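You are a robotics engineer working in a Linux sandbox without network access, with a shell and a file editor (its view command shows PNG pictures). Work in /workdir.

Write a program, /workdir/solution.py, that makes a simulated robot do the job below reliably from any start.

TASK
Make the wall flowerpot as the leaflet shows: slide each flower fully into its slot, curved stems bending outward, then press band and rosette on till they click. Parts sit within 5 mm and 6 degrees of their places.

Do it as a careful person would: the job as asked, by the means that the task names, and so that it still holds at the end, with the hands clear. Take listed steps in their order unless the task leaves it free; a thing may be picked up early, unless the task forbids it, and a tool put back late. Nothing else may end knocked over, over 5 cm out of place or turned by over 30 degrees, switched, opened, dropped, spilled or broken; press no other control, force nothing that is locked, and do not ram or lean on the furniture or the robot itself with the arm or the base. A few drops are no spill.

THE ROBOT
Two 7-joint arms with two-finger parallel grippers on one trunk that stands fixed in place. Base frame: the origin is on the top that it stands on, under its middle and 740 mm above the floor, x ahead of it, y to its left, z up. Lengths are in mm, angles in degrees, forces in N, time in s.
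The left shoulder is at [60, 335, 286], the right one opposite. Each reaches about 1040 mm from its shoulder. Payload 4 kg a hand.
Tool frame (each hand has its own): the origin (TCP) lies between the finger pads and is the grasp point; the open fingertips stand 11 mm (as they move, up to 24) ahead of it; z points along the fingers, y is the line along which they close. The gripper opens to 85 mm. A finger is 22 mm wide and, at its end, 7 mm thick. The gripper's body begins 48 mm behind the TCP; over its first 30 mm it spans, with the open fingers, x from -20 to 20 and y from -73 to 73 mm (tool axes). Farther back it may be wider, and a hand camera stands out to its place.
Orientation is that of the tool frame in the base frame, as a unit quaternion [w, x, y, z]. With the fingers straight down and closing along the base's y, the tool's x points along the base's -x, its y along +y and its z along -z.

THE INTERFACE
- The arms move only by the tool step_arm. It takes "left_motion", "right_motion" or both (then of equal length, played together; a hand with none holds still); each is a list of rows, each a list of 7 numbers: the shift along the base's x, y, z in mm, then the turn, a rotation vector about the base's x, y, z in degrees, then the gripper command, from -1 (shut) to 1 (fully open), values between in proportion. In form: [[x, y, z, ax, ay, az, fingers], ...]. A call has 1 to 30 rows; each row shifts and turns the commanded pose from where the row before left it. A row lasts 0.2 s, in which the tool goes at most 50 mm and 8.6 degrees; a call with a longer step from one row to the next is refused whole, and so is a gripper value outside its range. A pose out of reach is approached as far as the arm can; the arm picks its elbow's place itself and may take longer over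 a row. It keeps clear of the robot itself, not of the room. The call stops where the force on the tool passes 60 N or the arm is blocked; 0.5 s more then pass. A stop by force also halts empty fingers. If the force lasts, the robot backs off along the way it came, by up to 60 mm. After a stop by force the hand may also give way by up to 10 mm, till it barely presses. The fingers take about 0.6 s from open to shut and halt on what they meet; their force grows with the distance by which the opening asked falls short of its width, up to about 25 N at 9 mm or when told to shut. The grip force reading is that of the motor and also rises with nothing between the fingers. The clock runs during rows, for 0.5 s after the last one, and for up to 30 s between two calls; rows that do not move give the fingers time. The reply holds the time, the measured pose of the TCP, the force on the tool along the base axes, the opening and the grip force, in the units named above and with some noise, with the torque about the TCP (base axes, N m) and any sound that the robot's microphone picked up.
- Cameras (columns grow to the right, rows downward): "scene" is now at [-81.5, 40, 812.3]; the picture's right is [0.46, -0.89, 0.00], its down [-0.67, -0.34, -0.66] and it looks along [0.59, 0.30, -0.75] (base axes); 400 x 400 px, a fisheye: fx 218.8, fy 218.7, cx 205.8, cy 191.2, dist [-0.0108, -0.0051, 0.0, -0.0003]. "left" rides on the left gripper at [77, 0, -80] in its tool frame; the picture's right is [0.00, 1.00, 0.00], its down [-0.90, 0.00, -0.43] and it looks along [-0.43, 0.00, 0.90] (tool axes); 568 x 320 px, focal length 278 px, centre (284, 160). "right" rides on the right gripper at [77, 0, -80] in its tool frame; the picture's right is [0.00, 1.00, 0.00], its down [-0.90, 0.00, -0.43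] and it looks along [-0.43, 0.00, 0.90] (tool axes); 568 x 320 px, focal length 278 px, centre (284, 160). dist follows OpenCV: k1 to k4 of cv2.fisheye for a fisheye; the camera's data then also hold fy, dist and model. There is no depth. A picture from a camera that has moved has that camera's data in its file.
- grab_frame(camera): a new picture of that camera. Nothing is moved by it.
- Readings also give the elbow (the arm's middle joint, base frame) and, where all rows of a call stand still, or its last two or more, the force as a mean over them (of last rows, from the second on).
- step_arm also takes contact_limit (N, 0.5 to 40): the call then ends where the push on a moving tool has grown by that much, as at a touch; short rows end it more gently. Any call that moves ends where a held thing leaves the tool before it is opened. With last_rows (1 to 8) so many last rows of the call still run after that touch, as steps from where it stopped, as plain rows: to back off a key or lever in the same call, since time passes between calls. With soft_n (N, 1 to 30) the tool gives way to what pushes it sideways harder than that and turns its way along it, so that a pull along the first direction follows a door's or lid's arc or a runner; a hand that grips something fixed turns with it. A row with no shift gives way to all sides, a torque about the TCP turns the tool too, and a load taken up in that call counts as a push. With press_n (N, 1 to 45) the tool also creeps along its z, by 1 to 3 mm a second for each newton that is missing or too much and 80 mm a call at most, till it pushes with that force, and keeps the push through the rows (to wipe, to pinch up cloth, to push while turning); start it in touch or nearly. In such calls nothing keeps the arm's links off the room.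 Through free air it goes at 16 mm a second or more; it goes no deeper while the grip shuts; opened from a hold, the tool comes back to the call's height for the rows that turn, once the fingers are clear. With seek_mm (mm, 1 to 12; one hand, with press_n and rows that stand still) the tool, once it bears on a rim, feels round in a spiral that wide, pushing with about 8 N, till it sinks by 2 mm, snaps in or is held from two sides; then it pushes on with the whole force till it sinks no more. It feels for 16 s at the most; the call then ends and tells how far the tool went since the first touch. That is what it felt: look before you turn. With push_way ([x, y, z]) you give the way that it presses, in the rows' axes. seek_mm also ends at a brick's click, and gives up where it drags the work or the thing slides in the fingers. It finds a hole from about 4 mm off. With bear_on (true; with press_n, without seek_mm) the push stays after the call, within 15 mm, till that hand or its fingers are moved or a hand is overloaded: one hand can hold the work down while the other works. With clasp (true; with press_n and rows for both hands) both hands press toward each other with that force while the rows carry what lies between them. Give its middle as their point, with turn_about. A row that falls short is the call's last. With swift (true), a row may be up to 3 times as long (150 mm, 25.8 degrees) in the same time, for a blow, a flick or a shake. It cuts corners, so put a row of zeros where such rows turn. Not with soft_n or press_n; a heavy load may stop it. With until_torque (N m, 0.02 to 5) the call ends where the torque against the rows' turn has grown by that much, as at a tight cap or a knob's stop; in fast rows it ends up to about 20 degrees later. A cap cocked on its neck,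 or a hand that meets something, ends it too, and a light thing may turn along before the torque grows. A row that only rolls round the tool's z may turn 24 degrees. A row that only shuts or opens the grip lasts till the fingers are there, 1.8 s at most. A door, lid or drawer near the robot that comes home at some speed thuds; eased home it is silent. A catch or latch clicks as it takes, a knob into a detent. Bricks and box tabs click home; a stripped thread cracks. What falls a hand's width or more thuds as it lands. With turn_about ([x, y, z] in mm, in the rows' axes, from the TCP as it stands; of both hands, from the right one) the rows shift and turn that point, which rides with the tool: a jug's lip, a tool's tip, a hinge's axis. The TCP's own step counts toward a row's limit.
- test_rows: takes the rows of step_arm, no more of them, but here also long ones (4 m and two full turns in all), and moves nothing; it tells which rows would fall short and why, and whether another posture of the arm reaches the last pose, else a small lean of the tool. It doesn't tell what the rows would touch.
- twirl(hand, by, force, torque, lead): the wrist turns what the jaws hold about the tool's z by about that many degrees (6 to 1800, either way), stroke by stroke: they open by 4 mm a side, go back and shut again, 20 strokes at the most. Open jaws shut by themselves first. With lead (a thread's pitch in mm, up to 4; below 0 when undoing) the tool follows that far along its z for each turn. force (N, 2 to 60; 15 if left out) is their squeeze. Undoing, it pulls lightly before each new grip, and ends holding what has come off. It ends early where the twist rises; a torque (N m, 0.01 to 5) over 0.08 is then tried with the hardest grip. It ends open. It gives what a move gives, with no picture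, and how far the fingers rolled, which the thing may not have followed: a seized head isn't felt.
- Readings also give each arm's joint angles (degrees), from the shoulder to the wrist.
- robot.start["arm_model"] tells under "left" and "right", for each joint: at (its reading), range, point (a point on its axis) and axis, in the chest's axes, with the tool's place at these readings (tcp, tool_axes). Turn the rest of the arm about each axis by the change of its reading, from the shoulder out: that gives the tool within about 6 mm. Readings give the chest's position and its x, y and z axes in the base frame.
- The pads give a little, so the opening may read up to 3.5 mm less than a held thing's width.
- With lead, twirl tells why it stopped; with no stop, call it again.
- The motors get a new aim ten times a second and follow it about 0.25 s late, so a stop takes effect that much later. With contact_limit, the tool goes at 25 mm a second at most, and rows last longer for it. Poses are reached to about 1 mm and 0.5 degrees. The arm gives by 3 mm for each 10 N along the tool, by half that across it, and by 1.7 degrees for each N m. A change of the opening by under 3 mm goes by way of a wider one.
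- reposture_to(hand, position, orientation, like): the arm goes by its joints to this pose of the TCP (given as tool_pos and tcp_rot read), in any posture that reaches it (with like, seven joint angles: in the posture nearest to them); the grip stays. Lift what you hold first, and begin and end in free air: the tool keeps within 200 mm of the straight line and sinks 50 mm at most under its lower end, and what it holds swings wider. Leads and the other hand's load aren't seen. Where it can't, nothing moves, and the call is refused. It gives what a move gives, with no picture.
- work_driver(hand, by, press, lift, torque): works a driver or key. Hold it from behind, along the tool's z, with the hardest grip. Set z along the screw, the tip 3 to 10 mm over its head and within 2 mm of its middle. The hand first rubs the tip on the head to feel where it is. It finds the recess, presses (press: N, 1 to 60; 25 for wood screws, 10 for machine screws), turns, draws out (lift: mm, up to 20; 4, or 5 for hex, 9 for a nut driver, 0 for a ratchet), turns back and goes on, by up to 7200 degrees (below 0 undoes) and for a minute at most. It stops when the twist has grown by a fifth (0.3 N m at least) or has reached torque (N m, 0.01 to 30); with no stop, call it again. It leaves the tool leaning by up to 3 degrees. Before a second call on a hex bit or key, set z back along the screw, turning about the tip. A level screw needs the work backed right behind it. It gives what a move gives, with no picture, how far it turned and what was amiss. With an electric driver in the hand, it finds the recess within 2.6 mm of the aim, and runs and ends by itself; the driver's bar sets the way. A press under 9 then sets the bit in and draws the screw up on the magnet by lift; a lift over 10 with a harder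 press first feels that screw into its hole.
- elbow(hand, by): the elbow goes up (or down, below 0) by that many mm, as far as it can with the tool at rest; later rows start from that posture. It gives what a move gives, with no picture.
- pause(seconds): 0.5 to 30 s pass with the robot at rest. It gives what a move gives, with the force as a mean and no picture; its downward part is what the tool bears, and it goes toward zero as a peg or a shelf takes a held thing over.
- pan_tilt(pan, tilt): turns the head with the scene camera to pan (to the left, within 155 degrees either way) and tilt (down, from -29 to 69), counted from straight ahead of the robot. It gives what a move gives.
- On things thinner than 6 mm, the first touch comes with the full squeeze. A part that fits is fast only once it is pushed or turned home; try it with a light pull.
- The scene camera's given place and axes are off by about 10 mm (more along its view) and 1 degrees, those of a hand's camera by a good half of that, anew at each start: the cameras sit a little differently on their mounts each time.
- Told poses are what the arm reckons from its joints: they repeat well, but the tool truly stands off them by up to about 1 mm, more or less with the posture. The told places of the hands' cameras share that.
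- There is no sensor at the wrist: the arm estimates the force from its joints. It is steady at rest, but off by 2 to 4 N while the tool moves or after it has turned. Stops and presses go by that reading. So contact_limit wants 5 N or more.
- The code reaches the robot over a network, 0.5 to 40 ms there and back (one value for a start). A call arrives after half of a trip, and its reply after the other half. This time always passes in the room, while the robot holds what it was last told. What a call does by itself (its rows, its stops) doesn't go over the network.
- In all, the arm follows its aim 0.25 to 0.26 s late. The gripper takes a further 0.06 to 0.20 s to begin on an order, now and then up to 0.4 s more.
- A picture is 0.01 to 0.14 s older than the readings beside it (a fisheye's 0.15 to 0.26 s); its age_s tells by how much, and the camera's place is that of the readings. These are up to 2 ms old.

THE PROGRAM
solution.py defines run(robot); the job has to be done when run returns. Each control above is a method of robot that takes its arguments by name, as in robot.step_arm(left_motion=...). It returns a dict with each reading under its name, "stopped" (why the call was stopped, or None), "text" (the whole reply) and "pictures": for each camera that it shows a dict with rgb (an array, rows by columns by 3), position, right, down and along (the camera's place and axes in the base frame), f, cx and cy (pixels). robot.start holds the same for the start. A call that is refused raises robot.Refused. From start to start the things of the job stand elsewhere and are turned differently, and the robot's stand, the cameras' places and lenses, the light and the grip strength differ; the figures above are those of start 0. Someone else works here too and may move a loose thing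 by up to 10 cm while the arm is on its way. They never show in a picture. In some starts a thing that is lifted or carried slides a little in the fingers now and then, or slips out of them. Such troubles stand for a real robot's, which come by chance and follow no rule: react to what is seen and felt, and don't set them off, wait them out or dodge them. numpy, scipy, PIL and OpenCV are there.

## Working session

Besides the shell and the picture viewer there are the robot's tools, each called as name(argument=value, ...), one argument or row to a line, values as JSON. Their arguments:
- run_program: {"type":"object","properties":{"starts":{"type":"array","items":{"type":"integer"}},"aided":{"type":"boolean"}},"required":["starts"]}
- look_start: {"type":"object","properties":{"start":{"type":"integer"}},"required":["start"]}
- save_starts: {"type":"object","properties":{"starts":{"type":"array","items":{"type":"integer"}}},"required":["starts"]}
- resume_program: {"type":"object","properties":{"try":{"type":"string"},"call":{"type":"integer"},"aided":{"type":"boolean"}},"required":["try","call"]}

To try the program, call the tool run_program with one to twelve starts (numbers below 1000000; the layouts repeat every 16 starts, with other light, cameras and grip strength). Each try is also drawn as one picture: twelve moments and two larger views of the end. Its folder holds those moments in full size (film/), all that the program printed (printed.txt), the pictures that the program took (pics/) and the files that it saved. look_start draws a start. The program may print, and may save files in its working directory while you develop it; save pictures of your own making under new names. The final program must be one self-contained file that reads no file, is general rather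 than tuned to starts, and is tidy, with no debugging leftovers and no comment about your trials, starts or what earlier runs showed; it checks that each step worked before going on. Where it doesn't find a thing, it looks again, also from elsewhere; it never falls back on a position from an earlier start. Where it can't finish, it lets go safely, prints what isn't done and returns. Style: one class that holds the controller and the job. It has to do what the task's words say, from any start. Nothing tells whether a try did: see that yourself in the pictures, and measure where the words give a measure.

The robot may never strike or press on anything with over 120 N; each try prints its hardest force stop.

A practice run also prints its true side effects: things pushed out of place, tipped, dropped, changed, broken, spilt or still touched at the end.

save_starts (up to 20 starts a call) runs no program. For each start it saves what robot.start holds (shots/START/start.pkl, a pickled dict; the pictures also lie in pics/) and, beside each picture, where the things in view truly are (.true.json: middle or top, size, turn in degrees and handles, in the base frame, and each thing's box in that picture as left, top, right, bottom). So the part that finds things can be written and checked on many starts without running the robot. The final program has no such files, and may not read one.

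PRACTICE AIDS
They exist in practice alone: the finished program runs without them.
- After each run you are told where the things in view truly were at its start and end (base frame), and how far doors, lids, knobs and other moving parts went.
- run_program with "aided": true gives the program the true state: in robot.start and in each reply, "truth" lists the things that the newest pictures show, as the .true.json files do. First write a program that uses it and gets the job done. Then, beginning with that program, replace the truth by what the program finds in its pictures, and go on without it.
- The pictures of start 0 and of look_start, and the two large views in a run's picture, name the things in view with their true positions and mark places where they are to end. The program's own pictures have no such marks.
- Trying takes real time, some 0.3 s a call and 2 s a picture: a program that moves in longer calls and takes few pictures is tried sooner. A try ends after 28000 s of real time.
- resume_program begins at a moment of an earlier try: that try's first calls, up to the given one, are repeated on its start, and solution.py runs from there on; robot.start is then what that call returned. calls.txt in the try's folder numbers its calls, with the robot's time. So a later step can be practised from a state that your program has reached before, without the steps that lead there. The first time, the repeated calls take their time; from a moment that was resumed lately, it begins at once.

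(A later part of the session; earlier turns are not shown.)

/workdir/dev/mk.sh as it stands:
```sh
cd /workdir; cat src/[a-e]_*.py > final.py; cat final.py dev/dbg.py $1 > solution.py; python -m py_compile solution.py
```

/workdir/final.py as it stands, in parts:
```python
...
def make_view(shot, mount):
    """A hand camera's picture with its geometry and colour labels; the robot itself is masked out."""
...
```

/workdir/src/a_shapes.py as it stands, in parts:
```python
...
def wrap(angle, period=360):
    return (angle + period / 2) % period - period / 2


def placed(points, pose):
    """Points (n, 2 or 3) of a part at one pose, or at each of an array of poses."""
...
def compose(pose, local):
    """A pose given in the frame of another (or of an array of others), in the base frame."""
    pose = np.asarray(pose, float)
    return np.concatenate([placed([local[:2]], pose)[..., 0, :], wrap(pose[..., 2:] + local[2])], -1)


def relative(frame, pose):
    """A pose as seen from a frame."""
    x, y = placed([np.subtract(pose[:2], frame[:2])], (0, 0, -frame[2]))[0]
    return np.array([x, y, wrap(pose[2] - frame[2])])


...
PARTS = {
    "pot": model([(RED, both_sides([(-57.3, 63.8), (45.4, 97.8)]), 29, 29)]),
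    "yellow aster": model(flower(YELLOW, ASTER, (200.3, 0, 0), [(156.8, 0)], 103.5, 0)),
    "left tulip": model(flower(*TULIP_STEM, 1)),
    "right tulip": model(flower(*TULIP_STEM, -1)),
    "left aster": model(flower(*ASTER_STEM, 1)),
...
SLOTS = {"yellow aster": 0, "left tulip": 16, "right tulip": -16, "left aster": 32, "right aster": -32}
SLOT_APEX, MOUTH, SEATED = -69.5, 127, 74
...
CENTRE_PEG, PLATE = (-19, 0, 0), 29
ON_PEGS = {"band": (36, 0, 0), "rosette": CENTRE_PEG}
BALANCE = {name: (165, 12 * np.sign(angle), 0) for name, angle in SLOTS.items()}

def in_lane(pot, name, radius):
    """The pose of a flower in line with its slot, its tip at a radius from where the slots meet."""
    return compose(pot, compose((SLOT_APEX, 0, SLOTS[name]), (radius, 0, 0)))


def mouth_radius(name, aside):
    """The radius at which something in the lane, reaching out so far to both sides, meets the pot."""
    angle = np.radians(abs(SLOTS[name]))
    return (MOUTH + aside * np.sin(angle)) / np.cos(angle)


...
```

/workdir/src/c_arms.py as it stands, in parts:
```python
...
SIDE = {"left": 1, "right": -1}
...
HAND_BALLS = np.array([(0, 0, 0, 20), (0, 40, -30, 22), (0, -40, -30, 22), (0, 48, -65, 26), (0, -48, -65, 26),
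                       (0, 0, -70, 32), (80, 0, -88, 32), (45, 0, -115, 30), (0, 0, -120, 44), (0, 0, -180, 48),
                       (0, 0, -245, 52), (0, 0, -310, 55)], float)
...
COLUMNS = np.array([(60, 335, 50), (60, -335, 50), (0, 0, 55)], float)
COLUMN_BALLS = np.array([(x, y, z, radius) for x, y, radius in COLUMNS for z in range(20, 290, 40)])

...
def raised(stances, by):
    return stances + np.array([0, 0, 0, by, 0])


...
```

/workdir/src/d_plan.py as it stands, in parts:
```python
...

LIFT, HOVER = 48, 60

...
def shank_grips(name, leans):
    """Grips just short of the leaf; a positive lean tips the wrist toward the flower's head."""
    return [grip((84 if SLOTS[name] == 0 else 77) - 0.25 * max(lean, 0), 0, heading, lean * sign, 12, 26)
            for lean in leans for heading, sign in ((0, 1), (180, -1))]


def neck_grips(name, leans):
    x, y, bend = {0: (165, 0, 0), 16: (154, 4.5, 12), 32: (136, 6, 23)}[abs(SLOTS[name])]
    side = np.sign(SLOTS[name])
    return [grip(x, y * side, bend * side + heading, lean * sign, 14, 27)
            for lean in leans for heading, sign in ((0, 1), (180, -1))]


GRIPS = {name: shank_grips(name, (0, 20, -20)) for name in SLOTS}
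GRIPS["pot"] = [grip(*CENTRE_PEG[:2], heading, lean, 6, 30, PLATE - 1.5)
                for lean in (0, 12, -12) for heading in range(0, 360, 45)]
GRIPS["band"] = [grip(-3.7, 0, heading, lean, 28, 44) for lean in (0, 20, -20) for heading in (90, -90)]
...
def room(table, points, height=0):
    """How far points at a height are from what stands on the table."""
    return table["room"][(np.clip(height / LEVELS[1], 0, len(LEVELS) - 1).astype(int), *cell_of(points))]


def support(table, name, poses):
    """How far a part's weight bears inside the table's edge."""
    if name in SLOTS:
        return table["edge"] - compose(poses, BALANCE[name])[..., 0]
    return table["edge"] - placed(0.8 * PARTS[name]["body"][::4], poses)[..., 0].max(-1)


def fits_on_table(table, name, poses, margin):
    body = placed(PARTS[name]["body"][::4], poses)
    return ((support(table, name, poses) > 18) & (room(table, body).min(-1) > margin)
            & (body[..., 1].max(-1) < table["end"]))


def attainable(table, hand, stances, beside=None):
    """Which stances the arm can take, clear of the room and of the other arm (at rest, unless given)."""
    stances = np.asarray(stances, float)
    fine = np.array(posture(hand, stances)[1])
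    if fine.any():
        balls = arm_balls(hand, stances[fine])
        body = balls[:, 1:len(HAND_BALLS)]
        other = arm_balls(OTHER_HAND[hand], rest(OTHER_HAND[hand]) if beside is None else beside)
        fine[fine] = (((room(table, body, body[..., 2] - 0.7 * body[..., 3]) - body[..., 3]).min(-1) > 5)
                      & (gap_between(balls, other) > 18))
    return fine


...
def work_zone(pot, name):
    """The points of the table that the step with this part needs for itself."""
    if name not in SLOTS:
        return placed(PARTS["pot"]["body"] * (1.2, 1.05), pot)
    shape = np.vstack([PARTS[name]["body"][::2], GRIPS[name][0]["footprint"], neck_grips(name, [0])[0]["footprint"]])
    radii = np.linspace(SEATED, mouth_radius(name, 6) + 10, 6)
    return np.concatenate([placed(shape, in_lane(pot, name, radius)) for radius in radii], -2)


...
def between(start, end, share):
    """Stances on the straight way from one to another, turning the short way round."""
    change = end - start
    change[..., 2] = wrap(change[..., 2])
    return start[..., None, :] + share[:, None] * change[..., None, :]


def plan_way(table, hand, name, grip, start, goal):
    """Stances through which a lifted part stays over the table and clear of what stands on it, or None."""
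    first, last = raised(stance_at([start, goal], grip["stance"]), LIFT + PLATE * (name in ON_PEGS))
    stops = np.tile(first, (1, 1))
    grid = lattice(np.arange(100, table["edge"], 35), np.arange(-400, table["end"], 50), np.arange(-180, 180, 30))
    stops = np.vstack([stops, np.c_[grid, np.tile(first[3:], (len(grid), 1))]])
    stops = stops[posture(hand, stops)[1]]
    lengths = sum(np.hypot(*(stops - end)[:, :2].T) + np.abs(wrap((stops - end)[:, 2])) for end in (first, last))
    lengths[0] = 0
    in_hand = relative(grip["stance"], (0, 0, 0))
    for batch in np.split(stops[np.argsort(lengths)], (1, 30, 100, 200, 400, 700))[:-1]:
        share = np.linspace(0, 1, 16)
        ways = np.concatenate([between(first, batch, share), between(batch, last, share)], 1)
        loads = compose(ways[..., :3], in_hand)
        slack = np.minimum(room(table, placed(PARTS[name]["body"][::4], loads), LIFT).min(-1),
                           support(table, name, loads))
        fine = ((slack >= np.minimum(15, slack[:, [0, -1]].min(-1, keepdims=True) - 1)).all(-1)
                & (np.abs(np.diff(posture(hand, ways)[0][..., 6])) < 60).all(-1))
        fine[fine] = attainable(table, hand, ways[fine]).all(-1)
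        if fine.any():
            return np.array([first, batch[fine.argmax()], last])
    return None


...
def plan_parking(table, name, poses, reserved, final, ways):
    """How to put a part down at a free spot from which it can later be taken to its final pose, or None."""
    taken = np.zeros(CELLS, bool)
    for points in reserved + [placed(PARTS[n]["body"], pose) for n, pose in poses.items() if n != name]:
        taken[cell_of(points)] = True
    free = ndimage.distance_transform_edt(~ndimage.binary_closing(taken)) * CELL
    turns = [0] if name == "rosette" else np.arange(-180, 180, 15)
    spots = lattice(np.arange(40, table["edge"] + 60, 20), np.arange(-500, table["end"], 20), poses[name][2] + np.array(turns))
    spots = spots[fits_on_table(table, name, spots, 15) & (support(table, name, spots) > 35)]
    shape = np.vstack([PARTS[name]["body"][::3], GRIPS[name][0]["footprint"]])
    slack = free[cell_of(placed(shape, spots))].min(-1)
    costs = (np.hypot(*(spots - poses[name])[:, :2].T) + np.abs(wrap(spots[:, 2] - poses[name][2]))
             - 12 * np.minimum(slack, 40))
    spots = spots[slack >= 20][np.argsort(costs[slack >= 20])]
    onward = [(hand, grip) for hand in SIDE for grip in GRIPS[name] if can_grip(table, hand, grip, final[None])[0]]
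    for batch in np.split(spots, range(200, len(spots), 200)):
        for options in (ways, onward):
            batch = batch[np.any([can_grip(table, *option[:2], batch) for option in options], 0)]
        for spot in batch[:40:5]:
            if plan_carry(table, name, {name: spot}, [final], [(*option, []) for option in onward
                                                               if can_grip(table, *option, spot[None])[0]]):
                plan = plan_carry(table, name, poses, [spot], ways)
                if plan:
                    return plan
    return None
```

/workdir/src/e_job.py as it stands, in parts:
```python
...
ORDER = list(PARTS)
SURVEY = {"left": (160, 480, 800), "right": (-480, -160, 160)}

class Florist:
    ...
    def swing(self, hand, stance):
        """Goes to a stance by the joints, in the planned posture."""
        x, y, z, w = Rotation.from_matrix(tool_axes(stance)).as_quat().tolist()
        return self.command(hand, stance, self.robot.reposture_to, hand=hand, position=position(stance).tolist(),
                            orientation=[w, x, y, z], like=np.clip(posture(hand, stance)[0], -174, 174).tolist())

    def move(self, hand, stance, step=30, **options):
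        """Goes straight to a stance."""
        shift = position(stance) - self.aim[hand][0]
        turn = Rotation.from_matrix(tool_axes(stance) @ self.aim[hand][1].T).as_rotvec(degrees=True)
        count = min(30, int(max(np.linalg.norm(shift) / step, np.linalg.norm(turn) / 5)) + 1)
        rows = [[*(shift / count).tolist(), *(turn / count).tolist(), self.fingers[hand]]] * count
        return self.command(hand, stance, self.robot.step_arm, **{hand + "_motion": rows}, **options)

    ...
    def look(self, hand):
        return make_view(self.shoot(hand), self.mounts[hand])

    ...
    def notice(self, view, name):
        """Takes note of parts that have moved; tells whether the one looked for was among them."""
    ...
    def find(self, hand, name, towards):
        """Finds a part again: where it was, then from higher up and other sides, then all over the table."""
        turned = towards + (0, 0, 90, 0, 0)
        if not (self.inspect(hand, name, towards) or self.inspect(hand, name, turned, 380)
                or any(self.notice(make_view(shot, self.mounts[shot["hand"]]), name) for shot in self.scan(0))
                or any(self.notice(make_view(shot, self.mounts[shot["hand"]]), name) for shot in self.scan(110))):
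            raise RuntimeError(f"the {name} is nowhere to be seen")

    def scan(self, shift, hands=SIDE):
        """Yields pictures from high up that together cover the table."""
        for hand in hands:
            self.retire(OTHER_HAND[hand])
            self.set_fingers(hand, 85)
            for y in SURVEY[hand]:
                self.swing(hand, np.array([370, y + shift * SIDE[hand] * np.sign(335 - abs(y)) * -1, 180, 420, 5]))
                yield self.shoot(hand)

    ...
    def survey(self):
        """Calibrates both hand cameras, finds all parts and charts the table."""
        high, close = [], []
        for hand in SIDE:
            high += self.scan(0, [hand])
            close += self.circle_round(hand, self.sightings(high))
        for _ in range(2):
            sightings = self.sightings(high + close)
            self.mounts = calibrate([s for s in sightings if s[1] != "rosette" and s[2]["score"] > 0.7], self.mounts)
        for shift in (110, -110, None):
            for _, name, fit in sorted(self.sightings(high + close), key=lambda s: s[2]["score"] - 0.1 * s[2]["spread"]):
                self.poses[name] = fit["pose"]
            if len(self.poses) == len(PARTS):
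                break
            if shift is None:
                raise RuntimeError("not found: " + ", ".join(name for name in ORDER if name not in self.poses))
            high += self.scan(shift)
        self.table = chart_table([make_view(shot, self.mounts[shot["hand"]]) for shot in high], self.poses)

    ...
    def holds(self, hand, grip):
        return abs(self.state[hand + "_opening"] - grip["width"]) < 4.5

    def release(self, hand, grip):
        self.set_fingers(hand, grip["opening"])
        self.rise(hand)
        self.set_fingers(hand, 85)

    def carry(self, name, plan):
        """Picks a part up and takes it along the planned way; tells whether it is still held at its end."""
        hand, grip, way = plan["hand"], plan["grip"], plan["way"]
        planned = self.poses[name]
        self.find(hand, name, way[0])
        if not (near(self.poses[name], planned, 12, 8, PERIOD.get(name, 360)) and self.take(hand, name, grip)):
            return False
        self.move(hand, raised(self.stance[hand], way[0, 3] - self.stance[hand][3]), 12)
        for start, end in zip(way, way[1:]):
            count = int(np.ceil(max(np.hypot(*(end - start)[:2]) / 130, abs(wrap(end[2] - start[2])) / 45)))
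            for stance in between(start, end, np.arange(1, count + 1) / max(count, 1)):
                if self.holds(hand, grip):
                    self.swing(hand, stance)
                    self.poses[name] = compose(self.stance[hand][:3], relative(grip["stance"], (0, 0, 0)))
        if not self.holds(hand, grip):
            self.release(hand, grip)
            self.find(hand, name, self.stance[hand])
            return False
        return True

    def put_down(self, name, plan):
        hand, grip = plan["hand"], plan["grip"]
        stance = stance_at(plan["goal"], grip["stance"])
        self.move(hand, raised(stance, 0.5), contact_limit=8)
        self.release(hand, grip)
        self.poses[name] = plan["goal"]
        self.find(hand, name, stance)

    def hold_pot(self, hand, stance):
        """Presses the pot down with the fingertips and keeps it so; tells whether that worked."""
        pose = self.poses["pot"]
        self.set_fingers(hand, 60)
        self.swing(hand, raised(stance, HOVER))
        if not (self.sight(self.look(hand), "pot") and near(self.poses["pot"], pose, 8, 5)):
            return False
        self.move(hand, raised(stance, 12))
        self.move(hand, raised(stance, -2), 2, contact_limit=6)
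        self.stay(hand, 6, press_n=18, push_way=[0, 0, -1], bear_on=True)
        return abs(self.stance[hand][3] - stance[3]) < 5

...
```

```bash
cd /workdir; python - <<'E'
s=open('src/d_plan.py').read()
a=s.index('def neck_grips'); b=s.index('GRIPS["pot"]')
s=s[:a]+'''def neck_grips(name, leans):
    """Grips between leaf and head, near the point where the flower balances."""
    x, y, bend, width = {0: (149, 0, 0, 12), 16: (136, 2.6, 4.6, 12), 32: (144.5, 9.5, 23, 24)}[abs(SLOTS[name])]
    side = np.sign(SLOTS[name])
    return [grip(x - 0.12 * lean, y * side, bend * side + heading, lean * sign, width, width + 12)
            for lean in leans for heading, sign in ((0, 1), (180, -1))]


GRIPS = {name: neck_grips(name, (0, 20, -20)) + shank_grips(name, (0, 20, -20)) for name in SLOTS}
'''+s[b:]
s=s.replace("LIFT, HOVER = 48, 60","LIFT, HOVER = 65, 60")
s=s.replace('GRIPS[name][0]["footprint"], neck_grips(name, [0])[0]["footprint"]])','GRIPS[name][0]["footprint"], shank_grips(name, [0])[0]["footprint"]])')
s=s.replace("LIFT + PLATE * (name in ON_PEGS))","LIFT)")
s=s.replace('''        fine[fine] = (((room(table, body, body[..., 2] - 0.7 * body[..., 3]) - body[..., 3]).min(-1) > 5)
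''','''        to_columns = np.linalg.norm(balls[:, :len(HAND_BALLS), None, :2] - COLUMNS[:, :2], axis=-1)
        fine[fine] = (((room(table, body, body[..., 2] - 0.7 * body[..., 3]) - body[..., 3]).min(-1) > 5)
                      & (to_columns - HAND_BALLS[:, 3:] > KEEP_OUT).all((-1, -2))
''')
s=s.replace("    spots = spots[fits_on_table(table, name, spots, 15) & (support(table, name, spots) > 35)]\n","    spots = spots[fits_on_table(table, name, spots, 15) & (support(table, name, spots) > 35)\n                  & (spots[:, 0] < table[\"edge\"] + 20)]\n").replace('np.arange(40, table["edge"] + 60, 20)','np.arange(20, table["edge"] + 20, 20)').replace("\n                  & (spots[:, 0] < table[\"edge\"] + 20)]","]")
s=s.replace("    stops = np.tile(first, (1, 1))\n","").replace("np.vstack([stops, np.c_[grid","np.vstack([first, np.c_[grid")
open('src/d_plan.py','w').write(s)
s=open('src/c_arms.py').read()
s=s.replace("COLUMN_BALLS =","KEEP_OUT = np.array([69, 69, 48])\nCOLUMN_BALLS =")
open('src/c_arms.py','w').write(s)
s=open('src/a_shapes.py').read()
s=s.replace("BALANCE = {name: (165, 12 * np.sign(angle), 0)","BALANCE = {name: (145 if abs(angle) > 20 else 170, 12 * np.sign(angle), 0)")
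open('src/a_shapes.py','w').write(s)

s=open('src/e_job.py').read()
s=s.replace('SURVEY = {"left": (160, 480, 800), "right": (-480, -160, 160)}','SURVEYS = ({"left": (160, 480, 800), "right": (-480, -160, 160)}, {"left": (50, 320, 640, 880), "right": (-320, 0)})')
s=s.replace('''                or any(self.notice(make_view(shot, self.mounts[shot["hand"]]), name) for shot in self.scan(0))
                or any(self.notice(make_view(shot, self.mounts[shot["hand"]]), name) for shot in self.scan(110))):''','''                or any(self.notice(make_view(shot, self.mounts[shot["hand"]]), name)
                       for stops in SURVEYS for shot in self.scan(stops))):''')
s=s.replace("def scan(self, shift, hands=SIDE):","def scan(self, stops, hands=SIDE):").replace("for y in SURVEY[hand]:","for y in stops[hand]:").replace("y + shift * SIDE[hand] * np.sign(335 - abs(y)) * -1","y").replace("self.scan(0, [hand])","self.scan(SURVEYS[0], [hand])")
s=s.replace("for shift in (110, -110, None):","for stops in (SURVEYS[1], None):").replace("if shift is None:","if stops is None:").replace("self.scan(shift)","self.scan(stops)")
a=s.index('        self.move(hand, raised(self.stance[hand], way[0, 3]'); b=s.index('    def hold_pot')
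s=s[:a]+'''        return self.go_along(name, plan, way)

    def go_along(self, name, plan, way):
        """Lifts the held part and takes it along a way; tells whether it is still held at the end."""
        hand, grip = plan["hand"], plan["grip"]
        self.move(hand, raised(self.stance[hand], way[0, 3] - self.stance[hand][3]), 12)
        for start, end in zip(way, way[1:]):
            count = int(np.ceil(max(np.hypot(*(end - start)[:2]) / 130, abs(wrap(end[2] - start[2])) / 45)))
            for stance in between(start, end, np.arange(1, count + 1) / max(count, 1)):
                if self.holds(hand, grip):
                    self.swing(hand, stance)
                    self.poses[name] = compose(self.stance[hand][:3], relative(grip["stance"], (0, 0, 0)))
        if not self.holds(hand, grip):
            self.release(hand, grip)
            self.find(hand, name, self.stance[hand])
            return False
        return True

    def lower(self, hand, height):
        """Goes straight down; tells whether the hand got near that height before it met something."""
        for _ in range(2):
            if self.stance[hand][3] > height + 6:
                self.move(hand, raised(self.stance[hand], height - self.stance[hand][3]), contact_limit=8)
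        return self.stance[hand][3] <= height + 6

    def put_down(self, name, plan):
        """Sets the held part down; if something lies under it, takes it back to where it came from."""
        hand, grip = plan["hand"], plan["grip"]
        if not self.lower(hand, grip["stance"][3] + 0.5):
            if not self.go_along(name, plan, plan["way"][::-1]):
                return
            self.lower(hand, grip["stance"][3] + 0.5)
        self.release(hand, grip)
        self.find(hand, name, self.stance[hand])

'''+s[b:]
s=s.replace('''        hand, grip = plan["hand"], plan["grip"]
        view = self.look(hand)
''','''        hand, grip = plan["hand"], plan["grip"]
        self.move(hand, raised(self.stance[hand], HOVER + PLATE - LIFT))
        view = self.look(hand)
''')
open('src/e_job.py','w').write(s)
E
cat > /tmp/t10.py <<'E'
exec(open('/workdir/dev/t.py').read())
pot=np.zeros(3); names=list(SLOTS)
for n in names:
    others={o:in_lane(pot,o,SEATED) for o in names if o!=n}; P=np.vstack([placed(PARTS[o]['rim'][:,:2],p) for o,p in others.items()]); t=cKDTree(P)
    sh=shank_grips(n,(0,15)); deepest=[max(mouth_radius(n,14)+14-g['at'],SEATED-3) for g in sh]
    f=lambda g,r:round(min(t.query(placed(g['footprint'],in_lane(pot,n,x)))[0].min() for x in np.linspace(r,mouth_radius(n,6)+7,12)))
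    print(n,'deepest',np.round(deepest),'shank',[f(g,d) for g,d in zip(sh,deepest)],'neck',[f(g,71) for g in neck_grips(n,(0,15))],'body',round(min(t.query(placed(PARTS[n]['rim'][:,:2],in_lane(pot,n,x)))[0].min() for x in np.linspace(71,170,30))))
E
python /tmp/t10.py; sed -i "s/+('!' if plan\['crowding'\] else '')/+('!' if plan['crowding'] else '')+('S' if m in SLOTS and plan['grip']['at']<100 else '')/" /tmp/t7.py; rm -f /tmp/sites.pkl; timeout 500 python /tmp/t7.py; sh dev/mk.sh
```

```text
yellow aster deepest [71 71 71 71] shank [8, 8, 7, 7] neck [29, 29, 28, 28] body 11
left tulip deepest [73. 73. 77. 77.] shank [2, 2, 2, 2] neck [5, 5, 5, 5] body 10
right tulip deepest [73. 73. 77. 77.] shank [2, 2, 2, 2] neck [5, 5, 5, 5] body 10
left aster deepest [96. 96. 99. 99.] shank [0, 0, 0, 0] neck [13, 13, 13, 13] body 11
right aster deepest [96. 96. 99. 99.] shank [0, 0, 0, 0] neck [13, 13, 13, 13] body 11
0 1.0 9 p/l P:rt/l ya/l lt/l rt/l la/l20S ra/l20 b/l r/l
1 0.6 9 p/l12 P:la/l-20S ya/l20 lt/l-20 rt/l la/l-20S ra/l-20S b/l-20 r/l
2 1.1 9 P:r/r-20 p/r ya/l-20 lt/l rt/l-20 la/l-20 ra/r b/l r/r-20
3 3.4 12 P:lt/r P:ra/r p/l P:b/l ya/l lt/r R:rt/l20 rt/r-20S la/l ra/r b/l r/l
4 1.6 10 P:ra/l p/l ya/l P:r/r lt/l rt/l-20S la/l ra/l b/l r/r
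5 2.1 12 R:p/l p/l12 P:rt/l P:la/lS ya/l lt/l-20 rt/l la/lS ra/l-20S R:b/l b/l20 r/l20
6 3.4 12 P:lt/r P:ra/r p/l P:b/l ya/l lt/r R:rt/l rt/r20S la/l ra/r b/l r/l-20
7 1.3 10 p/l12 P:la/l P:r/l ya/l lt/l-20 rt/l la/l ra/l-20 b/l r/l-20
8 1.6 11 P:lt/r-20 p/l P:b/l ya/l lt/r-20 rt/l-20S la/l R:ra/l ra/r-20S b/r r/r20
9 1.5 11 P:r/l p/l12 P:la/l ya/l lt/l-20 rt/l la/l ra/l20 R:b/r b/l20 r/l20
10 1.7 10 P:lt/l P:ra/l-20 p/l ya/l lt/l rt/l-20 la/l-20 ra/r-20 b/l r/r
11 1.5 11 P:rt/l-20S P:la/l R:p/l12 p/l12 ya/l lt/l-20S rt/l-20S la/l ra/l-20 b/l r/l20
12 2.6 12 P:lt/l P:b/l p/l12 ya/l P:ra/rS lt/l rt/l la/l-20 ra/rS b/l R:r/r-20 r/l-20
13 1.0 9 p/l12 P:la/l ya/l-20 lt/l-20 rt/l la/l ra/l-20 b/l r/l20
14 1.2 10 p/l-12 P:rt/l ya/lS lt/l-20 P:la/l rt/l la/l ra/l-20 b/l20 r/l20
15 1.7 11 P:lt/r-20S P:ra/r20 p/l12 P:b/l-20 ya/l lt/r-20S rt/l20!S la/l ra/r20 b/l-20 r/l20
```

```bash
cd /workdir && ls && wc -l src/*.py dev/*.py && cat src/a_shapes.py
```

```text
__pycache__
dev
final.py
pics
runs
shots
solution.py
src
start0
   183 src/a_shapes.py
   222 src/b_vision.py
    99 src/c_arms.py
   285 src/d_plan.py
   394 src/e_job.py
    63 dev/ba.py
    63 dev/ctl0.py
    51 dev/dbg.py
    23 dev/e1.py
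     2 dev/e10.py
     8 dev/e11.py
    15 dev/e12.py
    35 dev/e2.py
    25 dev/e3.py
    42 dev/e4.py
    34 dev/e5.py
    23 dev/e6.py
    37 dev/e7.py
    22 dev/e8.py
     8 dev/e9.py
    15 dev/lay.py
    12 dev/mk_tables.py
     9 dev/mont.py
     5 dev/res.py
    49 dev/t.py
    11 dev/vis.py
    42 dev/xl2.py
   121 dev/xlib.py
  1898 total
"""Assembles the wall flowerpot: five flowers into their slots, then band and rosette.

Lengths are in mm and angles in degrees. A pose on the table is (x, y, heading).
"""
import cv2
import numpy as np
from scipy import ndimage
from scipy.optimize import least_squares
from scipy.spatial import cKDTree
from scipy.spatial.transform import Rotation


# ---------------------------------------------------------------- plane geometry

def wrap(angle, period=360):
    return (angle + period / 2) % period - period / 2


def placed(points, pose):
    """Points (n, 2 or 3) of a part at one pose, or at each of an array of poses."""
    points, pose = np.asarray(points, float), np.asarray(pose, float)[..., None, :]
    cos, sin = np.cos(np.radians(pose[..., 2])), np.sin(np.radians(pose[..., 2]))
    columns = [pose[..., 0] + cos * points[:, 0] - sin * points[:, 1],
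               pose[..., 1] + sin * points[:, 0] + cos * points[:, 1]]
    if points.shape[1] == 3:
        columns.append(np.broadcast_to(points[:, 2], columns[0].shape))
    return np.stack(columns, -1)


def compose(pose, local):
    """A pose given in the frame of another (or of an array of others), in the base frame."""
    pose = np.asarray(pose, float)
    return np.concatenate([placed([local[:2]], pose)[..., 0, :], wrap(pose[..., 2:] + local[2])], -1)


def relative(frame, pose):
    """A pose as seen from a frame."""
    x, y = placed([np.subtract(pose[:2], frame[:2])], (0, 0, -frame[2]))[0]
    return np.array([x, y, wrap(pose[2] - frame[2])])


def near(pose, other, distance, angle, period=360):
    return (np.hypot(*np.subtract(pose[:2], other[:2])) < distance
            and abs(wrap(pose[2] - other[2], period)) < angle)


def unit(vectors):
    return vectors / np.maximum(np.linalg.norm(vectors, axis=-1, keepdims=True), 1e-9)


def lattice(*axes):
    return np.stack(np.meshgrid(*axes, indexing="ij"), -1).reshape(-1, len(axes)).astype(float)


def circle(x, y, radius):
    angles = np.radians(np.arange(0, 360, 30))
    return np.c_[x + radius * np.cos(angles), y + radius * np.sin(angles)]


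def both_sides(half):
    """An outline from its half on the left of the x axis."""
    return np.array(half + [(x, -y) for x, y in half[::-1] if y], float)


def depth_in(outline, points):
    """How far points lie inside an outline; negative outside."""
    contour = outline.astype(np.float32)
    return np.array([cv2.pointPolygonTest(contour, (float(x), float(y)), True) for x, y in points[:, :2]])


# ---------------------------------------------------------------- the kit

OTHER, TABLE, RED, PINK, YELLOW, ORANGE, GREEN, BROWN, WHITE, BLACK, HIDDEN = range(11)

ASTER = both_sides([(0, 15.5), (11, 22), (23, 24), (39, 27.5), (22, 15), (46, 14), (26, 5), (50, 0)])
TULIP = both_sides([(0, 14.7), (6, 20.5), (19, 24), (34, 25), (54.7, 23), (48.5, 15.8), (55.3, 7.6), (50.8, 0)])
CALYX = both_sides([(-44, 5), (-18, 7.5), (0, 14.5)])
LEAF = np.array([(-0.8, 6), (1, 13.4), (7.2, 21), (17.6, 25.6), (31, 26.8), (27, 17), (21, 10.3), (15, 6)])


def flower(colour, head, head_pose, bend, leaf_at, side):
    """Slabs (colour, outline, bottom, top) of a flower: origin at its tip, x along the shank.

    side is 1 or -1 for a stem that bends left or right, 0 for the straight one.
    """
    spine = np.array([(5.5, 0), (80, 0)] + bend, float)
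    slabs = [(colour, placed(head, head_pose), 0, 22),
             (GREEN, placed(CALYX, head_pose), 0, 22),
             (BROWN, np.vstack([spine + (0, 6), spine[::-1] - (0, 6)]), 7, 19)]
    slabs += [(GREEN, (LEAF + (leaf_at, 0)) * (1, s), 13, 17) for s in ((1,) if side else (1, -1))]
    return [(c, outline * (1, side or 1), bottom, top) for c, outline, bottom, top in slabs]


def band():
    """Slabs of the band: origin between its holes, x toward its straight edge."""
    middles = np.arange(77, -78, -22)
    arc = np.radians(np.arange(90, 270, 30))
    scallops = [(-6.9 + 11 * np.cos(a), y + 11 * np.sin(a)) for y in middles for a in arc]
    outline = np.array(scallops + [(-6.9, -88), (10.3, -88), (10.3, 88)])
    return ([(WHITE, outline, None, 12)] + [(RED, circle(-10.5, y, 3.1), 12, 12) for y in middles]
            + [(BLACK, circle(0, y, 3.6), 12, 12) for y in (44, -44)])


def rosette():
    """Slabs of the rosette: a petal points along x."""
    angles = np.radians(np.arange(0, 360, 3))
    radius = 17 + 3.6 * np.abs(np.cos(5 * angles)) ** 0.5
    return [(YELLOW, np.c_[radius * np.cos(angles), radius * np.sin(angles)], 0, 12),
            (ORANGE, circle(0, 0, 8.8), 12, 16)]


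def model(slabs):
    """What the vision and the planner need of a part: sample points on its faces and edges."""
    spots, halo, rim, body = [], [], [], []
    for index, (colour, outline, bottom, top) in enumerate(slabs):
        others = slabs[:index] + slabs[index + 1:]
        area = cv2.contourArea(outline.astype(np.float32), True)
        pitch = np.clip(np.sqrt(abs(area)) / 7, 1.5, 8)
        grid = lattice(*[np.arange(low + pitch / 2, high, pitch) for low, high in zip(outline.min(0), outline.max(0))])
        keep = depth_in(outline, grid) > 1.2
        for _, other, _, height in slabs[index + 1:]:
            keep &= (depth_in(other, grid) < -1) | (height < top)
        spots += [(x, y, top, colour) for x, y in grid[keep]]
        sides = np.roll(outline, -1, 0) - outline
        lengths = np.linalg.norm(sides, axis=1)
        ends = np.cumsum(lengths)
        marks = np.arange(1, ends[-1], np.clip(ends[-1] / 60, 2.2, 5))
        k = np.searchsorted(ends, marks)
        along = sides[k] / lengths[k, None]
        points = outline[k] + along * (marks - ends[k] + lengths[k])[:, None]
        normals = np.sign(area) * along[:, ::-1] * (1, -1)
        low, high = np.full(len(k), np.nan if bottom is None else bottom, float), np.full(len(k), top)
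        for _, other, _, height in others:
            low[depth_in(other, points + 1.5 * normals) > 0] = height
        visible = ~(low > top)
        rim.append(np.c_[points, normals, low, high, np.full(len(k), colour)][visible])
        outside = points + 5 * normals
        halo.append(np.c_[outside, high, np.full(len(k), colour)][depth_in(outline, outside) < -4][::2])
        body.append(np.vstack([points[::2], grid[keep][::3]]))
    spots = np.array(spots)
    colours, group, counts = np.unique(spots[:, 3], return_inverse=True, return_counts=True)
    return {"spots": spots, "weight": 1 / np.sqrt(counts[group]), "halo": np.vstack(halo), "rim": np.vstack(rim),
            "body": np.vstack(body), "colour": slabs[0][0], "top": slabs[0][3],
            "anchor": spots[spots[:, 3] == slabs[0][0], :2].mean(0),
            "area": cv2.contourArea(slabs[0][1].astype(np.float32))}


TULIP_STEM = (PINK, TULIP, (186.8, 11.7, 12.3), [(110, 0.5), (144.5, 3.3)], 91)
ASTER_STEM = (RED, ASTER, (163.8, 17.7, 22.9), [(102, 0.8), (122.3, 3.9)], 90.5)
PARTS = {
    "pot": model([(RED, both_sides([(-57.3, 63.8), (45.4, 97.8)]), 29, 29)]),
    "yellow aster": model(flower(YELLOW, ASTER, (200.3, 0, 0), [(156.8, 0)], 103.5, 0)),
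    "left tulip": model(flower(*TULIP_STEM, 1)),
    "right tulip": model(flower(*TULIP_STEM, -1)),
    "left aster": model(flower(*ASTER_STEM, 1)),
    "right aster": model(flower(*ASTER_STEM, -1)),
    "band": model(band()),
    "rosette": model(rosette()),
}

SLOTS = {"yellow aster": 0, "left tulip": 16, "right tulip": -16, "left aster": 32, "right aster": -32}
SLOT_APEX, MOUTH, SEATED = -69.5, 127, 74
OVERTRAVEL = 3
PERIOD = {"rosette": 36}
POT_OUTLINE = both_sides([(-58, 64), (58, 102.5)])
CENTRE_PEG, PLATE = (-19, 0, 0), 29
ON_PEGS = {"band": (36, 0, 0), "rosette": CENTRE_PEG}
BALANCE = {name: (145 if abs(angle) > 20 else 170, 12 * np.sign(angle), 0) for name, angle in SLOTS.items()}


def in_lane(pot, name, radius):
    """The pose of a flower in line with its slot, its tip at a radius from where the slots meet."""
    return compose(pot, compose((SLOT_APEX, 0, SLOTS[name]), (radius, 0, 0)))


def mouth_radius(name, aside):
    """The radius at which something in the lane, reaching out so far to both sides, meets the pot."""
    angle = np.radians(abs(SLOTS[name]))
    return (MOUTH + aside * np.sin(angle)) / np.cos(angle)


def lane_start(pot, name):
    return in_lane(pot, name, mouth_radius(name, 6) + 7)
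```

```bash
cd /workdir && cat src/b_vision.py
```

```text
# ---------------------------------------------------------------- vision

LEAST_SCORE = {"band": 0.42, "rosette": 0.75}


def aimed(view, mount):
    """The view with the error of the camera's mount (shift, rotation vector) taken into account."""
    eye, axes = view["told"]
    return dict(view, eye=eye + axes @ mount[:3],
                axes=axes @ Rotation.from_rotvec(mount[3:], degrees=True).as_matrix())


def project(view, points):
    local = (points - view["eye"]) @ view["axes"]
    return local[..., :2] / np.maximum(local[..., 2:], 1) * view["f"] + view["centre"]


def unproject(view, pixels, height):
    """Where the rays through pixels meet a level plane."""
    rays = np.c_[(pixels - view["centre"]) / view["f"], np.ones(len(pixels))] @ view["axes"].T
    return view["eye"] + rays * ((height - view["eye"][2]) / np.minimum(rays[:, 2], -0.05))[:, None]


def label_at(view, pixels):
    rows, columns = view["label"].shape
    u, v = np.rint(pixels[..., 0]).astype(int), np.rint(pixels[..., 1]).astype(int)
    inside = (u >= 0) & (u < columns) & (v >= 0) & (v < rows)
    return np.where(inside, view["label"][np.clip(v, 0, rows - 1), np.clip(u, 0, columns - 1)], HIDDEN)


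def colour_labels(rgb, pixels_per_mm):
    """Names each pixel's colour, with the grey of the table as the neutral point."""
    log = np.log(rgb + 6)
    a, b, light = log[..., 0] - log[..., 1], log[..., 2] - log[..., 1], log[..., 1]
    grey = (np.abs(a - 0.02) < 0.13) & (np.abs(b + 0.08) < 0.11) & (light > 3.9)
    a0, b0, light0 = [np.median(c[grey]) for c in (a, b, light)] if grey.sum() > 3000 else (0.02, -0.08, 4.6)
    hue, saturation = np.degrees(np.arctan2(b - b0, a - a0)), np.hypot(a - a0, b - b0)

    def relief(operation, size):
        return cv2.morphologyEx(light, operation, np.ones((int(size * pixels_per_mm) | 1,) * 2, np.uint8))

    label = np.full(light.shape, OTHER, np.uint8)
    label[(saturation < 0.08) & (np.abs(light - light0 + 0.2) < 0.5)] = TABLE
    label[(relief(cv2.MORPH_BLACKHAT, 14) > 0.55) & (saturation < 0.7)] = BLACK
    label[(hue > -55) & (hue < -8) & (saturation > 0.13) & (saturation < 0.7) & (light < light0 - 0.2)] = BROWN
    label[(relief(cv2.MORPH_TOPHAT, 50) > 0.25) & (saturation < 0.3) & (light > light0 + 0.15)] = WHITE
    for colour, low, high, least in ((RED, -20, 9, 0.5), (PINK, 9, 40, 0.35), (YELLOW, -105, -69, 0.6),
                                     (ORANGE, -69, -40, 0.75), (GREEN, -180, -120, 0.2)):
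        label[(hue > low) & (hue <= high) & (saturation > least)] = colour
    return label


def fingertips(opening):
    """How far the fingertips stand ahead of the TCP."""
    return 24.2 - 13.2 * (opening / 85) ** 2.4


def hiding(view, solids):
    """The view with all that lies behind some convex solids (arrays of points) marked as hidden."""
    label = view["label"].copy()
    for points in solids:
        if ((points - view["eye"]) @ view["axes"][:, 2]).min() > 10:
            cv2.fillConvexPoly(label, cv2.convexHull(np.rint(project(view, points)).astype(np.int32)), HIDDEN)
    return dict(view, label=label)


def make_view(shot, mount):
    """A hand camera's picture with its geometry and colour labels; the robot itself is masked out."""
    picture, (tcp, tool), opening = shot["picture"], shot["tool"], shot["opening"]
    axes = Rotation.from_matrix(np.array([picture[k] for k in ("right", "down", "along")]).T).as_matrix()
    view = aimed({"hand": shot["hand"], "told": (np.array(picture["position"], float), axes), "f": picture["f"],
                  "centre": np.array([picture["cx"], picture["cy"]]) - 0.5,
                  "rgb": cv2.GaussianBlur(picture["rgb"].astype(np.float32), (0, 0), 0.7)}, mount)
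    view["label"] = colour_labels(view["rgb"], view["f"] * -axes[2, 2] / (view["eye"][2] - 20))
    inner, tip = opening / 2 - 1, fingertips(opening) + 1
    pad = [(x, y, z) for x in (-12, 12) for y, z in ((inner, tip), (inner + 9, tip), (inner, tip - 60),
                                                     (inner + 17, tip - 25), (inner + 24, tip - 60))]
    links = [(x, y, z) for x in (-20, 20) for y, z in ((inner + 4, tip - 42), (inner + 25, tip - 42), (5, -60), (70, -60))]
    fingers = [tcp + (np.array(corners) * (1, side, 1)) @ tool.T for corners in (pad, links) for side in (1, -1)]
    sphere = unit(lattice(*[(-1, -0.4, 0.4, 1)] * 3))
    return hiding(view, fingers + [ball[:3] + ball[3] * sphere for ball in shot["robot"]])


def agreement(view, name, poses, lift=0):
    """For each pose: how well the part's colours agree with the picture, and how much of it is in view."""
    part = PARTS[name]
    found = label_at(view, project(view, placed(part["spots"][:, :3] + (0, 0, lift), poses)))
    found = np.where((found == BROWN) & (part["spots"][:, 3] == BLACK), BLACK, found)
    seen = (found != HIDDEN) @ part["weight"]
    hits = (found == part["spots"][:, 3]) @ part["weight"]
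    around = label_at(view, project(view, placed(part["halo"][:, :3] + (0, 0, lift), poses)))
    spill = (around == part["halo"][:, 3]).sum(-1) / np.maximum((around != HIDDEN).sum(-1), 10)
    total = part["weight"].sum()
    return hits / (0.8 * seen + 0.2 * total) - 0.5 * spill, seen / total


def find_edges(view, name, pose, reach, lift=0):
    """Looks across the part's outline for its edges. Rows: pixel, model point, normal, height."""
    rim = PARTS[name]["rim"]
    points, normals = placed(rim[:, :2], pose), placed(rim[:, 2:4], (0, 0, pose[2]))
    facing = ((view["eye"][:2] - points) * normals).sum(1) > 0
    height = np.where(facing, rim[:, 4], rim[:, 5]) + lift
    usable = ~np.isnan(height)
    rim, points, normals, height = rim[usable], points[usable], normals[usable], height[usable]
    pixels = project(view, np.c_[points, height])
    across = (project(view, np.c_[points + normals[:, ::-1] * (-1, 1), height]) - pixels)[:, ::-1] * (1, -1)
    across /= np.maximum(np.linalg.norm(across, axis=1, keepdims=True), 1e-6)
    scale = ((project(view, np.c_[points + normals, height]) - pixels) * across).sum(1)
    across *= np.sign(scale)[:, None]
    span = np.maximum(reach * np.abs(scale), 2.0)
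    steps = np.arange(-np.ceil(min(span.max(), 40)) - 3, np.ceil(min(span.max(), 40)) + 3.1, 0.5)
    line = (pixels[:, None] + steps[:, None] * across[:, None]).astype(np.float32)
    profile = cv2.remap(view["rgb"], line[..., 0], line[..., 1], cv2.INTER_LINEAR, borderMode=cv2.BORDER_REPLICATE)
    slope = np.linalg.norm(np.roll(profile, -2, 1) - np.roll(profile, 2, 1), axis=2)
    found = label_at(view, line)
    found = np.where((found == BROWN) & (rim[:, 6:] == BLACK), BLACK, found)
    inner, outer = np.roll(found, 4, 1), np.roll(found, -4, 1)
    good = ((inner == rim[:, 6:]) & (outer != rim[:, 6:]) & (outer != HIDDEN) & (np.abs(steps) <= span[:, None])
            & (slope >= np.roll(slope, 1, 1)) & (slope > np.roll(slope, -1, 1)) & (slope > 10))
    best = (good * slope * np.exp(-(steps / span[:, None]) ** 2)).argmax(1)
    k = np.flatnonzero(good.any(1))
    before, peak, after = (slope[k, best[k] + d] for d in (-1, 0, 1))
    offset = steps[best[k]] + 0.25 * (before - after) / (before - 2 * peak + after)
    return np.c_[pixels[k] + offset[:, None] * across[k], rim[k, :4], height[k]]


def edge_errors(view, edges, pose):
    """Distance of each found edge from the model's, and its derivative by the pose."""
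    seen = unproject(view, edges[:, :2], edges[:, 6])[:, :2]
    points, normals = placed(edges[:, 2:4], pose), placed(edges[:, 4:6], (0, 0, pose[2]))
    turn = np.radians(edges[:, 2] * edges[:, 5] - edges[:, 3] * edges[:, 4])
    return ((seen - points) * normals).sum(1), np.c_[normals, turn]


def refine(view, name, pose, lift=0, reaches=(6, 3, 1.5, 1.5)):
    """Fits a part's outline to the picture, starting from a pose near the true one."""
    pose, spread = np.array(pose, float), np.inf
    for reach in reaches:
        edges = find_edges(view, name, pose, reach, lift)
        if len(edges) < 12:
            break
        for _ in range(3):
            errors, slopes = edge_errors(view, edges, pose)
            weighted = slopes.T / (1 + (errors / (0.3 * reach)) ** 2)
            inverse = np.linalg.inv(weighted @ slopes + np.diag([0.05, 0.05, 0.01]))
            pose += inverse @ weighted @ errors
        distance = np.linalg.norm(view["eye"] - (*compose(pose, (*PARTS[name]["anchor"], 0))[:2], lift))
        spread = np.sqrt(inverse[0, 0] + inverse[1, 1]) * distance / view["f"]
    score, seen = agreement(view, name, pose, lift)
    return {"pose": pose, "score": score, "seen": seen, "spread": spread, "edges": edges}


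def search(view, name, centre, headings, shifts, lift=0):
    """The best fit of a part whose main colour patch lies near a point."""
    anchor = (*-PARTS[name]["anchor"], 0)
    tried = lattice(centre[0] + shifts, centre[1] + shifts, headings)
    best = tried[agreement(view, name, compose(tried, anchor), lift)[0].argmax()]
    tried = best + lattice(np.arange(-3, 4, 1.5), np.arange(-3, 4, 1.5), np.arange(-3, 4, 1.5))
    scores = agreement(view, name, compose(tried, anchor), lift)[0]
    return refine(view, name, compose(tried[scores > scores.max() - 0.02].mean(0), anchor), lift)


def detect(view, names):
    """Finds parts that lie on the table, by their main colour patch: {name: fit}."""
    fits = {}
    for colour in {PARTS[name]["colour"] for name in names}:
        mask = np.isin(view["label"], (YELLOW, ORANGE) if colour == YELLOW else colour).astype(np.uint8)
        for contour in cv2.findContours(mask, cv2.RETR_EXTERNAL, cv2.CHAIN_APPROX_SIMPLE)[0]:
            if cv2.contourArea(contour) < 40:
                continue
            rivals = []
            for name in (n for n in names if PARTS[n]["colour"] == colour):
                outline = unproject(view, contour[:, 0].astype(float), PARTS[name]["top"])
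                moments = cv2.moments(outline[:, :2].astype(np.float32))
                if 0.4 < moments["m00"] / PARTS[name]["area"] < 2.4:
                    centre = np.array([moments["m10"], moments["m01"]]) / moments["m00"]
                    headings = np.arange(0, 36 if name == "rosette" else 360, 4)
                    shifts = np.arange(-16, 17, 8) if name == "pot" else np.arange(-5, 6, 5)
                    rivals.append((search(view, name, centre, headings, shifts), name))
            if rivals:
                fit, name = max(rivals, key=lambda rival: rival[0]["score"])
                if fit["score"] > fits.get(name, {"score": 0.3})["score"]:
                    fits[name] = fit
    return fits


def calibrate(sightings, mounts):
    """Solves for the mount errors with which all sightings (view, name, fit) agree on where the parts lie."""
    poses, tracks = [], []
    for view, name, fit in sorted(sightings, key=lambda sighting: sighting[2]["spread"]):
        same = [k for k, (other, pose) in enumerate(poses) if other == name and near(pose, fit["pose"], 40, 8)]
        if not same:
            poses.append((name, fit["pose"]))
        scale = view["f"] / np.linalg.norm(view["eye"] - (*fit["pose"][:2], 0))
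        tracks.append((view, fit["edges"], same[0] if same else len(poses) - 1, scale))

    def errors(unknowns):
        mount = dict(zip(mounts, unknowns[:12].reshape(2, 6)))
        return [scale * edge_errors(aimed(view, mount[view["hand"]]), edges, unknowns[12:].reshape(-1, 3)[k])[0]
                for view, edges, k, scale in tracks]

    unknowns = np.concatenate([*mounts.values(), *(pose for _, pose in poses)])
    for _ in range(2):
        unknowns = least_squares(lambda x: np.concatenate(errors(x) + [x[:12] * np.tile([0.3] * 3 + [3] * 3, 2)]),
                                 unknowns, loss="soft_l1", f_scale=0.4, max_nfev=30, ftol=1e-5).x
        misfit = np.array([np.median(np.abs(e)) for e in errors(unknowns)])
        tracks = [track for track, m in zip(tracks, misfit) if m < 3 * np.median(misfit) + 0.2]
    return dict(zip(mounts, unknowns[:12].reshape(2, 6)))


def follow(view, name, pose, lift=0):
    """The best fit of a part that is expected within some 15 mm and 10 degrees of a pose."""
    centre = placed([PARTS[name]["anchor"]], pose)[0]
    fits = [refine(view, name, pose, lift),
            search(view, name, centre, pose[2] + np.arange(-12, 13, 3), np.arange(-16, 17, 4), lift)]
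    return fits[1] if fits[1]["score"] > fits[0]["score"] + 0.04 else fits[0]


def is_sound(fit):
    return fit["score"] > 0.5 and fit["seen"] > 0.2 and fit["spread"] < 1.5
```

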